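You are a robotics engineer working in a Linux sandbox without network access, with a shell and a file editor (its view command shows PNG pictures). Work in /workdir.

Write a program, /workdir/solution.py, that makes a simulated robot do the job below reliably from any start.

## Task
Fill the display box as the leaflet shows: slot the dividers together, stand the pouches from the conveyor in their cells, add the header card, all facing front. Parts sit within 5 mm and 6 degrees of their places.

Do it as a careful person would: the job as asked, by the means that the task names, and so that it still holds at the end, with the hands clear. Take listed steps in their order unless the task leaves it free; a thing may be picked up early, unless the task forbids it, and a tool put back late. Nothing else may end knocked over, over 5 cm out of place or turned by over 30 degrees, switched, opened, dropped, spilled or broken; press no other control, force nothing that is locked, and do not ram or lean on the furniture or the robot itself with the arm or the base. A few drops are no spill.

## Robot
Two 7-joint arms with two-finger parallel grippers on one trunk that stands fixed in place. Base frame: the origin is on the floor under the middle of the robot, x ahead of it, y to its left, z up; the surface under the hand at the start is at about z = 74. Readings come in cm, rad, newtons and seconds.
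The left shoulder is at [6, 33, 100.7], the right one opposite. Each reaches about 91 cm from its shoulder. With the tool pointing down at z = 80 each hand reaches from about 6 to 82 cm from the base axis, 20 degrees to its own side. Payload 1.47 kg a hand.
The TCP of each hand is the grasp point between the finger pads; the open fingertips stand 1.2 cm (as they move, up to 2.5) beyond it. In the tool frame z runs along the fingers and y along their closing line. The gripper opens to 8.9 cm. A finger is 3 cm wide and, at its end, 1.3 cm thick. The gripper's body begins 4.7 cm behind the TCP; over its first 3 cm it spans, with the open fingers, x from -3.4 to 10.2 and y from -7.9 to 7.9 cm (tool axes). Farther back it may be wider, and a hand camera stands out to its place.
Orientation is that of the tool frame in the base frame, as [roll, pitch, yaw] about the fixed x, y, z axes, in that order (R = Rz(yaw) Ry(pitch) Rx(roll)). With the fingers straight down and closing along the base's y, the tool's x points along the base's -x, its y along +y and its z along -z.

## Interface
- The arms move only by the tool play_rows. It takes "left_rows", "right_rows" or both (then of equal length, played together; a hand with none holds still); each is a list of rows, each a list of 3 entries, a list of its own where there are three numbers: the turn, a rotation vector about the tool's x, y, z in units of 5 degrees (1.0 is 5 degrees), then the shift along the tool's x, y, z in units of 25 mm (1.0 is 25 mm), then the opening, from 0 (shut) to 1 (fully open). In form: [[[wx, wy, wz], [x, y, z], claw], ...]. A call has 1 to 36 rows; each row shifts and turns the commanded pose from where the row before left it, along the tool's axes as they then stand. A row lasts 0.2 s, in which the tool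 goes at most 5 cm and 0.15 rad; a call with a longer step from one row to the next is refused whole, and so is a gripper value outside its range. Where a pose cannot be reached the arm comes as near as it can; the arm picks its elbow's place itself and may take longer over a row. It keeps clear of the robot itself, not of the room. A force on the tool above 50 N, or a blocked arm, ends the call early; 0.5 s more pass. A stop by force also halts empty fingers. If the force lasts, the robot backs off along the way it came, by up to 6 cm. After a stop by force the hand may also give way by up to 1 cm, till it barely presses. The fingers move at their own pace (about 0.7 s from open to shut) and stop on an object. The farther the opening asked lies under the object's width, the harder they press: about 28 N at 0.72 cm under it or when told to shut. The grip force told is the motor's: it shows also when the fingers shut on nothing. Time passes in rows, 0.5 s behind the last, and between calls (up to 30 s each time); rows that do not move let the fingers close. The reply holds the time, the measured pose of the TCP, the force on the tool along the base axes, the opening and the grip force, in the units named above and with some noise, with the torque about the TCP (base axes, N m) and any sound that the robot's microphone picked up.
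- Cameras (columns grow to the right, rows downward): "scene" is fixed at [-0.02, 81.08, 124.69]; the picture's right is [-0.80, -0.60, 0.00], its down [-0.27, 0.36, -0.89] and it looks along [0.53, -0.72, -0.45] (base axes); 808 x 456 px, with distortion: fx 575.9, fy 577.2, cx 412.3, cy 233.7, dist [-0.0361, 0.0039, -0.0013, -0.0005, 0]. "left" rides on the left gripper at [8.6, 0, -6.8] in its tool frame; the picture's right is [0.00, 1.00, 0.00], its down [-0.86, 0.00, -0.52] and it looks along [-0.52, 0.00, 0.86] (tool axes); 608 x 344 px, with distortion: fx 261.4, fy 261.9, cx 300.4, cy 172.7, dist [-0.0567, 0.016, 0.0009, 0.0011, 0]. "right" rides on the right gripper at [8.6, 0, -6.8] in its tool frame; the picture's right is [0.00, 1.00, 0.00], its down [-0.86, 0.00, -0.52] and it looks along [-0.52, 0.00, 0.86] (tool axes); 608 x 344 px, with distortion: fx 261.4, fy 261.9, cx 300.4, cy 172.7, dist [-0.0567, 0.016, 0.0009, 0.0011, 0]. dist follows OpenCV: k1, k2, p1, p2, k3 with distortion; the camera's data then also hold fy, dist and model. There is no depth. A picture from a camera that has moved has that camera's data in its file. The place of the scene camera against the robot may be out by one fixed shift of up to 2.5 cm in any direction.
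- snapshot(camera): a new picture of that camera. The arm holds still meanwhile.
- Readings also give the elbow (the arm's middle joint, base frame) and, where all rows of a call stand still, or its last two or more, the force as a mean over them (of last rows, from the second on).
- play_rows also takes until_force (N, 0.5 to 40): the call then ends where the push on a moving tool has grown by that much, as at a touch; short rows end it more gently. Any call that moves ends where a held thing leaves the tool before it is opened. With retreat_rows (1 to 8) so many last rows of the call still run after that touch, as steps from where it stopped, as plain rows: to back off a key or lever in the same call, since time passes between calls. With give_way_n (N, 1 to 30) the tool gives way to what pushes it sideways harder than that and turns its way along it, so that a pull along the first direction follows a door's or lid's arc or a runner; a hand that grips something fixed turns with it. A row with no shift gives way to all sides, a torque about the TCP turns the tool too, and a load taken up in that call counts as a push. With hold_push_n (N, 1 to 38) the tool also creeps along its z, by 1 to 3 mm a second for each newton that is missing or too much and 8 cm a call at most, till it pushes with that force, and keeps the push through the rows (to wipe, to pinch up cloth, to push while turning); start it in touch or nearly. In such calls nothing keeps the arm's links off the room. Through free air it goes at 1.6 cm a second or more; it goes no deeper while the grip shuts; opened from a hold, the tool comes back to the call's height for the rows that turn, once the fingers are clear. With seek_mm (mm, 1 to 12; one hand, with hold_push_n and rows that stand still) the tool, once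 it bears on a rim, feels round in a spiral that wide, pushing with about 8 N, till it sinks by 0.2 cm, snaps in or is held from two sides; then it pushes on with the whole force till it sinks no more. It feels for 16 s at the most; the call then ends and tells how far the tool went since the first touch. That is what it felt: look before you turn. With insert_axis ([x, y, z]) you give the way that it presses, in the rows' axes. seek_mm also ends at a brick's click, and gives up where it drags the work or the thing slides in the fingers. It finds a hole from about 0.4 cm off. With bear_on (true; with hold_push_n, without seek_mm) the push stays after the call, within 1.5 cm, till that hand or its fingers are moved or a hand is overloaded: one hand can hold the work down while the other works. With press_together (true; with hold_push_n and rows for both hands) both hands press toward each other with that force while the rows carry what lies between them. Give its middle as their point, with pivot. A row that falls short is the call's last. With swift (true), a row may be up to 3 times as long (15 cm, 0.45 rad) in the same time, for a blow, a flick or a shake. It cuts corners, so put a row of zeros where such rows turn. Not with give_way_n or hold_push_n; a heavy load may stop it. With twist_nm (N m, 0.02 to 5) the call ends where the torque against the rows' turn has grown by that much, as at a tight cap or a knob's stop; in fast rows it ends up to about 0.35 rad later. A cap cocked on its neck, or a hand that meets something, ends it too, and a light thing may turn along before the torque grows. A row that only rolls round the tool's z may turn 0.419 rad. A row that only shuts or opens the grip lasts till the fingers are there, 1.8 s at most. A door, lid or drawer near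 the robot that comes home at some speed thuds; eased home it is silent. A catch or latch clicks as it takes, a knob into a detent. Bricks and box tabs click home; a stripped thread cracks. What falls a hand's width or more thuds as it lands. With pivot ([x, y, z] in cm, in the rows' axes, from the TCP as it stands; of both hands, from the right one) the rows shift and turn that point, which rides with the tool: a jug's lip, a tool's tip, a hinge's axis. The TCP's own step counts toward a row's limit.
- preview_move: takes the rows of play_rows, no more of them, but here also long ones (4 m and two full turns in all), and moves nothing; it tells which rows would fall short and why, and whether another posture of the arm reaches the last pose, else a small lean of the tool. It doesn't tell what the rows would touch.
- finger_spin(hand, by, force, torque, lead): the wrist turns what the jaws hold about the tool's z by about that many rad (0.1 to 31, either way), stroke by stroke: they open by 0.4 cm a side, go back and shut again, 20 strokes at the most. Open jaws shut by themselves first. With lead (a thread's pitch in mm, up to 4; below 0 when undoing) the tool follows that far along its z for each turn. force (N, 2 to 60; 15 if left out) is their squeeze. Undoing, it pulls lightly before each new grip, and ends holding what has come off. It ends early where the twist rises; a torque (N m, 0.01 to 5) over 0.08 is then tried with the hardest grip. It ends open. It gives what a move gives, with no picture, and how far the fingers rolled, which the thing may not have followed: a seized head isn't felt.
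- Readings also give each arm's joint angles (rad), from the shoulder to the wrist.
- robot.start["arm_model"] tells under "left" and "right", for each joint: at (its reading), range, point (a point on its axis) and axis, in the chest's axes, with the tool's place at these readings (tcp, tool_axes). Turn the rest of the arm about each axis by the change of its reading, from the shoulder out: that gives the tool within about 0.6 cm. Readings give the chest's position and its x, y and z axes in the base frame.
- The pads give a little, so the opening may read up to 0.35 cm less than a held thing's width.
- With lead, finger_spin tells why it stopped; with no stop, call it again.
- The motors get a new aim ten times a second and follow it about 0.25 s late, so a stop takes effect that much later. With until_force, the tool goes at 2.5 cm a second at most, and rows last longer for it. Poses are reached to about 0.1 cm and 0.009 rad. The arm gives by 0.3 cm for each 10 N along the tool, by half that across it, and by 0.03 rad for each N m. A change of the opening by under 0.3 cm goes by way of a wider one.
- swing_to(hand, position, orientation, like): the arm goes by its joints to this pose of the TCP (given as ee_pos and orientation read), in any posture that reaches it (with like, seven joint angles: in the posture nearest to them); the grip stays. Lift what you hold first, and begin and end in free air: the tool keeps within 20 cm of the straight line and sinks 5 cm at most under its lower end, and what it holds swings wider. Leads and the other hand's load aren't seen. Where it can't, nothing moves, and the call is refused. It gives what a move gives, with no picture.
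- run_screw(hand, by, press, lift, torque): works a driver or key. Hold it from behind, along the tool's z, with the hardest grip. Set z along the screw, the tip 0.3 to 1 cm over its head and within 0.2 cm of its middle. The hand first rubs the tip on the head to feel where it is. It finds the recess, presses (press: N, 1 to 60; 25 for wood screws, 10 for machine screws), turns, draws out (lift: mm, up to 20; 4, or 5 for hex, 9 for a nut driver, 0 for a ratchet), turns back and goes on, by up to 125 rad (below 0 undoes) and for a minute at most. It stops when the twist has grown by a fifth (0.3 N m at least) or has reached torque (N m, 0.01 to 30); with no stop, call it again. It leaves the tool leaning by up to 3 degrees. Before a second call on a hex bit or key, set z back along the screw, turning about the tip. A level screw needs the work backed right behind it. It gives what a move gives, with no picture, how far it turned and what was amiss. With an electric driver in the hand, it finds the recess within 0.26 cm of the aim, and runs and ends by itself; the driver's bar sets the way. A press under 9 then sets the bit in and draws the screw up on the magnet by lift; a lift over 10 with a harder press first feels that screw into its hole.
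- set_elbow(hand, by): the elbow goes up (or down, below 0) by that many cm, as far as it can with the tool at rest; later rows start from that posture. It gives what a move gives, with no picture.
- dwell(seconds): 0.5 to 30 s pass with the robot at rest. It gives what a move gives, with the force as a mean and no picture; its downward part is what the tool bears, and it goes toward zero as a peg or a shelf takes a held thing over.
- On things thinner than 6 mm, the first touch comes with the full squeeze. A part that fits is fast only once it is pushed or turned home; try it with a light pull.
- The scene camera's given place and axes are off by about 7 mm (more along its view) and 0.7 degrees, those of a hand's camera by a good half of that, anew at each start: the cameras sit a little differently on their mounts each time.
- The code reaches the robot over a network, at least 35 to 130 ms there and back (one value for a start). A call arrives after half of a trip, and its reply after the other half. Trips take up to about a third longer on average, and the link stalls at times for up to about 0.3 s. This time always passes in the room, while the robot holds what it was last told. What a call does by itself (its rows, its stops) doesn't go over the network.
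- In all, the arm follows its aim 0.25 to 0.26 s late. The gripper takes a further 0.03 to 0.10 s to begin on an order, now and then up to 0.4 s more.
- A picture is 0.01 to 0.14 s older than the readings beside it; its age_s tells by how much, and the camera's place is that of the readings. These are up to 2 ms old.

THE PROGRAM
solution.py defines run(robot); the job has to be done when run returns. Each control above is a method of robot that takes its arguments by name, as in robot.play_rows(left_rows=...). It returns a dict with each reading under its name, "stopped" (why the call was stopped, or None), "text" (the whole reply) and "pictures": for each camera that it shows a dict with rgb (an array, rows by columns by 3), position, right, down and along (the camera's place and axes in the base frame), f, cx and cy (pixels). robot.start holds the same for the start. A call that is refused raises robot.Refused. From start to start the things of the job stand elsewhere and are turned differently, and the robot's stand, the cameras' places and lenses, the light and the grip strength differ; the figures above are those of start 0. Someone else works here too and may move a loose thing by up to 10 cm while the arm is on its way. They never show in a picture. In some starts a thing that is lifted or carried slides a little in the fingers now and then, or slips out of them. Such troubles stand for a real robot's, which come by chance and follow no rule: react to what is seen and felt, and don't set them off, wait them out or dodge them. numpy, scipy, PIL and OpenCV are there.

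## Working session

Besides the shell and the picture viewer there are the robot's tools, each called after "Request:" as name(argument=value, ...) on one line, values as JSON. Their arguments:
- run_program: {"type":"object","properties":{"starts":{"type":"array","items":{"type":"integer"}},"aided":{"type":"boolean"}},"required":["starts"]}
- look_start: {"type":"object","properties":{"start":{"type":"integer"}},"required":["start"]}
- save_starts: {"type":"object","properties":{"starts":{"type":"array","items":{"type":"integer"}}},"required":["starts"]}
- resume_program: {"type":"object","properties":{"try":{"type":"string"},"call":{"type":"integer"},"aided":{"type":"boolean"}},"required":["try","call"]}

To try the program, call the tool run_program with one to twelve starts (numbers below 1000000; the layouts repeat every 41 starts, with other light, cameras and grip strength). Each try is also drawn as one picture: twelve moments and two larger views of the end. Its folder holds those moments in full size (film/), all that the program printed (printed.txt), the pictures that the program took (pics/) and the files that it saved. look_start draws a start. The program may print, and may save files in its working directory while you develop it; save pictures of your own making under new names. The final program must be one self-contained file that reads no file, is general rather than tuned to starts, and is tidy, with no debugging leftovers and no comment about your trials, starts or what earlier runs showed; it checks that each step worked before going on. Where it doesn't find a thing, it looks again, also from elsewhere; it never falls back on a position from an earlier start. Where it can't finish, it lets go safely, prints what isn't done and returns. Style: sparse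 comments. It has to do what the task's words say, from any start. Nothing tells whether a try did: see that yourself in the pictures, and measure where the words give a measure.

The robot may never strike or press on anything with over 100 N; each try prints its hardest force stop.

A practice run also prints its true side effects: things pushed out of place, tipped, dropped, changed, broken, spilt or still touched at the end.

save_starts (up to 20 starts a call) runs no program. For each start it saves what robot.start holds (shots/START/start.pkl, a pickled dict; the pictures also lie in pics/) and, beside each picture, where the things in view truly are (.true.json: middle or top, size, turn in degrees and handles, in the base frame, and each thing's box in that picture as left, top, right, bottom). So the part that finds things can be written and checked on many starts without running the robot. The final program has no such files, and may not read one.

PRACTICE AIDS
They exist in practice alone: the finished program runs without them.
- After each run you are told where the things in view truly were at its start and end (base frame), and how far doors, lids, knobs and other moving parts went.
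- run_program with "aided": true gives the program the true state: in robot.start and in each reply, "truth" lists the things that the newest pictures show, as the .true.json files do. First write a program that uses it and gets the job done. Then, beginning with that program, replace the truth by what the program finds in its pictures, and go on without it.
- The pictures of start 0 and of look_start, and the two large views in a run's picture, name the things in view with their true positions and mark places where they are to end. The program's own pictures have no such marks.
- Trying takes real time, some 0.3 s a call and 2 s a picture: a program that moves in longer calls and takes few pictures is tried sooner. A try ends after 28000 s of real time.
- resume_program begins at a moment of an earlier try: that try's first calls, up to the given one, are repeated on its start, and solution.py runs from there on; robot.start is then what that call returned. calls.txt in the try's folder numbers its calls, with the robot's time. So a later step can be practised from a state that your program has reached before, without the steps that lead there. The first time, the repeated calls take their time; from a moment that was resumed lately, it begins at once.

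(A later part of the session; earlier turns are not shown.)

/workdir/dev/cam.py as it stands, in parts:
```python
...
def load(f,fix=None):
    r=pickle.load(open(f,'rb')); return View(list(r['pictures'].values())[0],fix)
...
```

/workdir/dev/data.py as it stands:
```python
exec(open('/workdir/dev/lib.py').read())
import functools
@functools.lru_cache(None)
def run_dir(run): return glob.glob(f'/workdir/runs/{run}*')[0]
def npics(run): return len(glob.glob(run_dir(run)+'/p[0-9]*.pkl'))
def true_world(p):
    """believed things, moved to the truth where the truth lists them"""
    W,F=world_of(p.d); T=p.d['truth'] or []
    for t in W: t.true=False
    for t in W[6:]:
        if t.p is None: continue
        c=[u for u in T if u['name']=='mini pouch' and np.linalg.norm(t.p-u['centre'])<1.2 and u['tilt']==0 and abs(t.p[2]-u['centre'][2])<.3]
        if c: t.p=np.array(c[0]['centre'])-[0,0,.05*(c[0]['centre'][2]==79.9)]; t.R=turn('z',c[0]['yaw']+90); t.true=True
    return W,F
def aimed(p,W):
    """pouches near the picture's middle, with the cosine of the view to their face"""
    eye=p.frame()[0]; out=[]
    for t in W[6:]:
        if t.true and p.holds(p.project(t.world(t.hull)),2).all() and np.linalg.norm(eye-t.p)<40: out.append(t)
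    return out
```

View /workdir/dev/v.png

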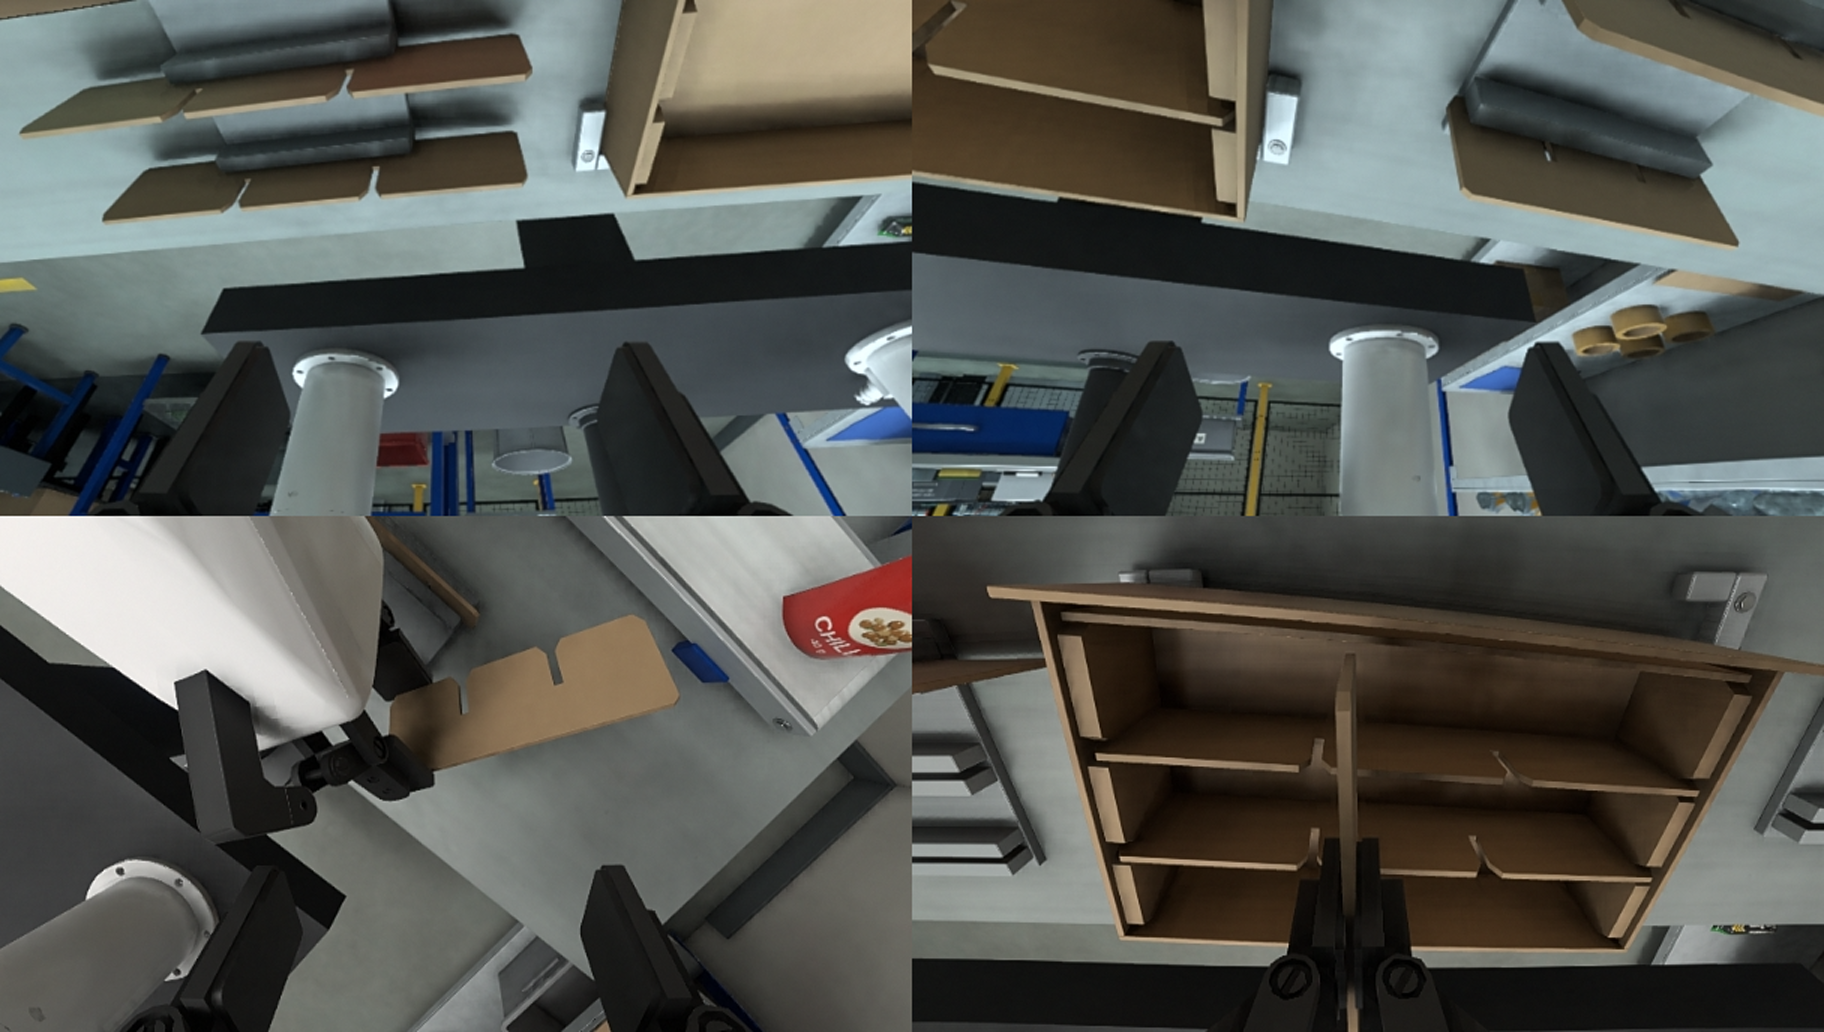

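```bash
cd /workdir; python3 - <<'P'
import cv2,numpy as np,pickle,glob
r='runs/020_start16/'
for n in (46,47,48,49):
    d=pickle.load(open(r+f'p{n:03d}.pkl','rb'))
    print(n,d['call'],d['frame'][0],d['frame'][1].round(2).tolist(),d['width'])
    for u in d['truth']:
        if 'divider' in u['name'] or 'display' in u['name']: print('  ',u)
im=cv2.imread(r+'p048.png')
cv2.imwrite('dev/v.png',cv2.resize(im[40:344,150:450],None,fx=3.5,fy=3.5,interpolation=cv2.INTER_CUBIC))
P
sed -n '186,202p' runs/020_start16/calls.txt | cut -c1-300
```

```text
46 178 [ 38.19 -46.18  91.44] [[0.78, -0.2, 0.59], [-0.53, -0.71, 0.46], [0.33, -0.68, -0.66]] 1.94
   {'name': 'long divider strip', 'centre': [44.0, -3.5, 77.8], 'size': [24.7, 0.3, 5.5], 'yaw': -95.0, 'tilt': 3, 'foot_top_z': [74.4, 81.2]}
   {'name': 'short divider strip', 'centre': [41.8, -43.2, 87.5], 'size': [13.5, 0.3, 5.5], 'yaw': 149.0, 'tilt': 48, 'foot_top_z': [83.7, 91.2]}
   {'name': 'long divider strip', 'centre': [39.4, -3.0, 77.8], 'size': [24.7, 0.3, 5.5], 'yaw': -95.0, 'tilt': 3, 'foot_top_z': [74.4, 81.2]}
   {'name': 'short divider strip', 'centre': [45.0, -32.2, 77.6], 'size': [13.5, 0.3, 5.5], 'yaw': -90.0, 'tilt': 0, 'foot_top_z': [74.8, 80.3]}
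   {'name': 'display box', 'centre': [42.1, -3.3, 78.4], 'size': [25.6, 15.2, 7.5], 'yaw': -95.0, 'tilt': 3, 'foot_top_z': [74.0, 82.8]}
47 186 [41.99 -1.16 86.21] [[1.0, 0.0, 0.08], [0.0, -1.0, 0.01], [0.08, -0.01, -1.0]] 0.27
   {'name': 'long divider strip', 'centre': [44.0, -3.5, 77.8], 'size': [24.7, 0.3, 5.5], 'yaw': -95.0, 'tilt': 3, 'foot_top_z': [74.4, 81.2]}
   {'name': 'short divider strip', 'centre': [42.1, -1.2, 84.2], 'size': [13.5, 0.3, 5.5], 'yaw': -180.0, 'tilt': 0, 'foot_top_z': [81.4, 86.9]}
   {'name': 'long divider strip', 'centre': [39.4, -3.0, 77.8], 'size': [24.7, 0.3, 5.5], 'yaw': -95.0, 'tilt': 3, 'foot_top_z': [74.4, 81.2]}
   {'name': 'short divider strip', 'centre': [45.0, -32.2, 77.6], 'size': [13.5, 0.3, 5.5], 'yaw': -90.0, 'tilt': 0, 'foot_top_z': [74.8, 80.3]}
   {'name': 'display box', 'centre': [42.1, -3.3, 78.4], 'size': [25.6, 15.2, 7.5], 'yaw': -95.0, 'tilt': 3, 'foot_top_z': [74.0, 82.8]}
   {'name': 'display leaflet', 'centre': [82.1, -10.1, 96.3], 'size': [42.0, 19.3, 26.5], 'yaw': -88.0, 'tilt': 0, 'foot_top_z': [83.0, 109.5]}
48 194 [42.17 -1.14 86.31] [[1.0, -0.0, 0.08], [0.0, -1.0, -0.0], [0.08, 0.0, -1.0]] 0.27
   {'name': 'long divider strip', 'centre': [44.3, -3.5, 77.8], 'size': [24.7, 0.3, 5.5], 'yaw': -96.0, 'tilt': 3, 'foot_top_z': [74.4, 81.2]}
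   {'name': 'short divider strip', 'centre': [42.2, -1.1, 84.3], 'size': [13.5, 0.3, 5.5], 'yaw': -180.0, 'tilt': 0, 'foot_top_z': [81.5, 87.1]}
   {'name': 'long divider strip', 'centre': [39.6, -3.0, 77.8], 'size': [24.7, 0.3, 5.5], 'yaw': -96.0, 'tilt': 3, 'foot_top_z': [74.4, 81.2]}
   {'name': 'short divider strip', 'centre': [45.0, -32.2, 77.6], 'size': [13.5, 0.3, 5.5], 'yaw': -90.0, 'tilt': 0, 'foot_top_z': [74.8, 80.3]}
   {'name': 'display box', 'centre': [42.4, -3.3, 78.4], 'size': [25.6, 15.2, 7.5], 'yaw': -96.0, 'tilt': 3, 'foot_top_z': [74.0, 82.8]}
   {'name': 'display leaflet', 'centre': [82.1, -10.1, 96.3], 'size': [42.0, 19.3, 26.5], 'yaw': -88.0, 'tilt': 0, 'foot_top_z': [83.0, 109.5]}
49 256 [ 49.36 -25.54  92.04] [[0.7, -0.64, -0.3], [-0.59, -0.77, 0.25], [-0.39, 0.01, -0.92]] 8.86
   {'name': 'long divider strip', 'centre': [44.1, -3.4, 77.8], 'size': [24.7, 0.3, 5.5], 'yaw': -95.0, 'tilt': 3, 'foot_top_z': [74.4, 81.2]}
   {'name': 'short divider strip', 'centre': [39.1, -32.0, 77.6], 'size': [13.5, 0.3, 5.5], 'yaw': 90.0, 'tilt': 0, 'foot_top_z': [74.8, 80.3]}
   {'name': 'long divider strip', 'centre': [39.5, -2.8, 77.8], 'size': [24.7, 0.3, 5.5], 'yaw': -95.0, 'tilt': 3, 'foot_top_z': [74.4, 81.2]}
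   {'name': 'short divider strip', 'centre': [45.0, -32.2, 77.6], 'size': [13.5, 0.3, 5.5], 'yaw': -90.0, 'tilt': 0, 'foot_top_z': [74.8, 80.3]}
   {'name': 'display box', 'centre': [42.2, -3.1, 78.4], 'size': [25.6, 15.2, 7.5], 'yaw': -95.0, 'tilt': 3, 'foot_top_z': [74.0, 82.9]}
   {'name': 'display leaflet', 'centre': [82.1, -10.1, 96.3], 'size': [42.0, 19.3, 26.5], 'yaw': -88.0, 'tilt': 0, 'foot_top_z': [83.0, 109.5]}
186 472.8 s snapshot
187 473.7 s play_rows
188 474.6 s play_rows
189 475.6 s play_rows
190 476.6 s play_rows
191 477.5 s play_rows
192 478.8 s play_rows
193 480.5 s play_rows
194 480.6 s snapshot
195 481.5 s play_rows
196 482.5 s play_rows
197 483.4 s play_rows
198 484.4 s play_rows
199 485.3 s play_rows
200 486.6 s play_rows
201 488.3 s play_rows
202 489.1 s play_rows
```

View /workdir/dev/v.png

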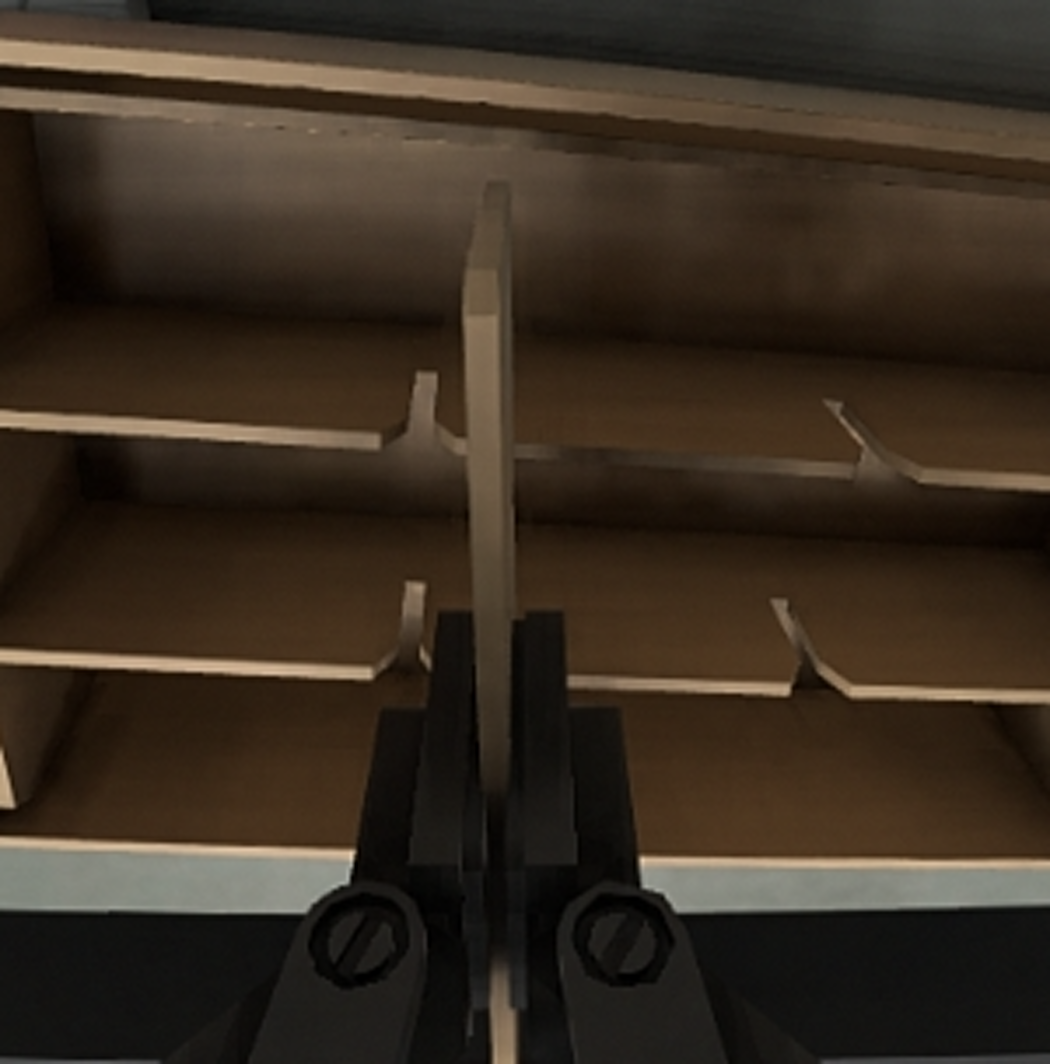

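```bash
cd /workdir; python3 - <<'P'
import cv2,numpy as np,pickle,glob
r='runs/020_start16/'
for n in range(24,47):
    d=pickle.load(open(r+f'p{n:03d}.pkl','rb'))
    b=[u for u in d['truth'] if 'display box' in u['name']]
    s=[(u['centre'],u['yaw'],u['tilt']) for u in d['truth'] if 'short' in u['name'] and u['tilt']>3]
    print(n,d['call'],[(u['centre'],u['yaw'],u['tilt']) for u in b],s)
ims=[cv2.imread(r+f'p{n:03d}.png') for n in (38,39,40,41)]
out=np.vstack([np.hstack(ims[:2]),np.hstack(ims[2:])])
cv2.imwrite('dev/v.png',cv2.resize(out,None,fx=1.3,fy=1.3,interpolation=cv2.INTER_CUBIC))
P
cat dev/boxdrift.py
```

```text
24 75 [([42.5, -5.1, 77.7], -90.0, 0)] []
25 88 [([42.5, -5.1, 77.7], -90.0, 0)] []
26 90 [([42.5, -5.1, 77.7], -90.0, 0)] []
27 93 [([42.5, -5.1, 77.7], -90.0, 0)] []
28 105 [([42.5, -4.8, 77.7], -90.0, 0)] [([42.6, -21.7, 74.8], -178.0, 103)]
29 107 [([42.5, -4.8, 77.7], -90.0, 0)] [([42.6, -21.7, 74.8], -178.0, 103)]
30 109 [([42.5, -4.8, 77.7], -90.0, 0)] [([42.6, -21.7, 74.8], -178.0, 103)]
31 111 [([42.5, -4.8, 77.7], -90.0, 0)] [([42.6, -21.7, 74.8], -178.0, 103)]
32 119 [([42.6, -5.0, 78.3], -91.0, 5)] [([41.6, -21.5, 74.8], 180.0, 104)]
33 121 [([42.6, -5.0, 78.3], -91.0, 5)] [([41.6, -21.5, 74.8], 180.0, 104)]
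34 129 [([42.1, -3.3, 78.4], -95.0, 3)] [([41.1, -21.5, 74.8], -180.0, 104)]
35 132 [([42.1, -3.3, 78.4], -95.0, 3)] [([41.1, -21.5, 74.8], -180.0, 104)]
36 139 [([42.1, -3.3, 78.4], -95.0, 3)] [([40.4, -22.1, 74.8], 176.0, 102)]
37 141 [([42.1, -3.3, 78.4], -95.0, 3)] [([40.4, -22.1, 74.8], 176.0, 102)]
38 148 [([42.1, -3.3, 78.4], -95.0, 3)] [([38.0, -21.4, 74.8], 179.0, 104)]
39 150 [([42.1, -3.3, 78.4], -95.0, 3)] [([38.0, -21.4, 74.8], 179.0, 104)]
40 152 [([42.1, -3.3, 78.4], -95.0, 3)] [([38.0, -21.4, 74.8], 179.0, 104)]
41 159 [([42.1, -3.3, 78.4], -95.0, 3)] [([38.1, -20.7, 75.0], 173.0, 104)]
42 162 [([42.1, -3.3, 78.4], -95.0, 3)] [([38.1, -20.7, 75.0], 173.0, 104)]
43 164 [([42.1, -3.3, 78.4], -95.0, 3)] [([38.1, -20.7, 75.0], 173.0, 104)]
44 172 [([42.1, -3.3, 78.4], -95.0, 3)] [([41.8, -43.2, 87.5], 149.0, 48)]
45 175 [([42.1, -3.3, 78.4], -95.0, 3)] [([41.8, -43.2, 87.5], 149.0, 48)]
46 178 [([42.1, -3.3, 78.4], -95.0, 3)] [([41.8, -43.2, 87.5], 149.0, 48)]
exec(open('/workdir/dev/data.py').read())
for run in sys.argv[1:]:
    last=None; o=[]
    for k in range(17,npics(run)+1):
        d=pickle.load(open(f'{run_dir(run)}/p{k:03d}.pkl','rb')); b=[u['centre'] for u in d['truth'] or [] if u['name']=='display box']
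        if b:
            s=f"{(d['things'][0][1][:2]+[.4,0]).round(2)}/{b[0][:2]} {yaw_of(d['things'][0][2]):.1f}"
            if s!=last: o.append(f'{k}:{s}')
            last=s
    print(run,' '.join(o))
```

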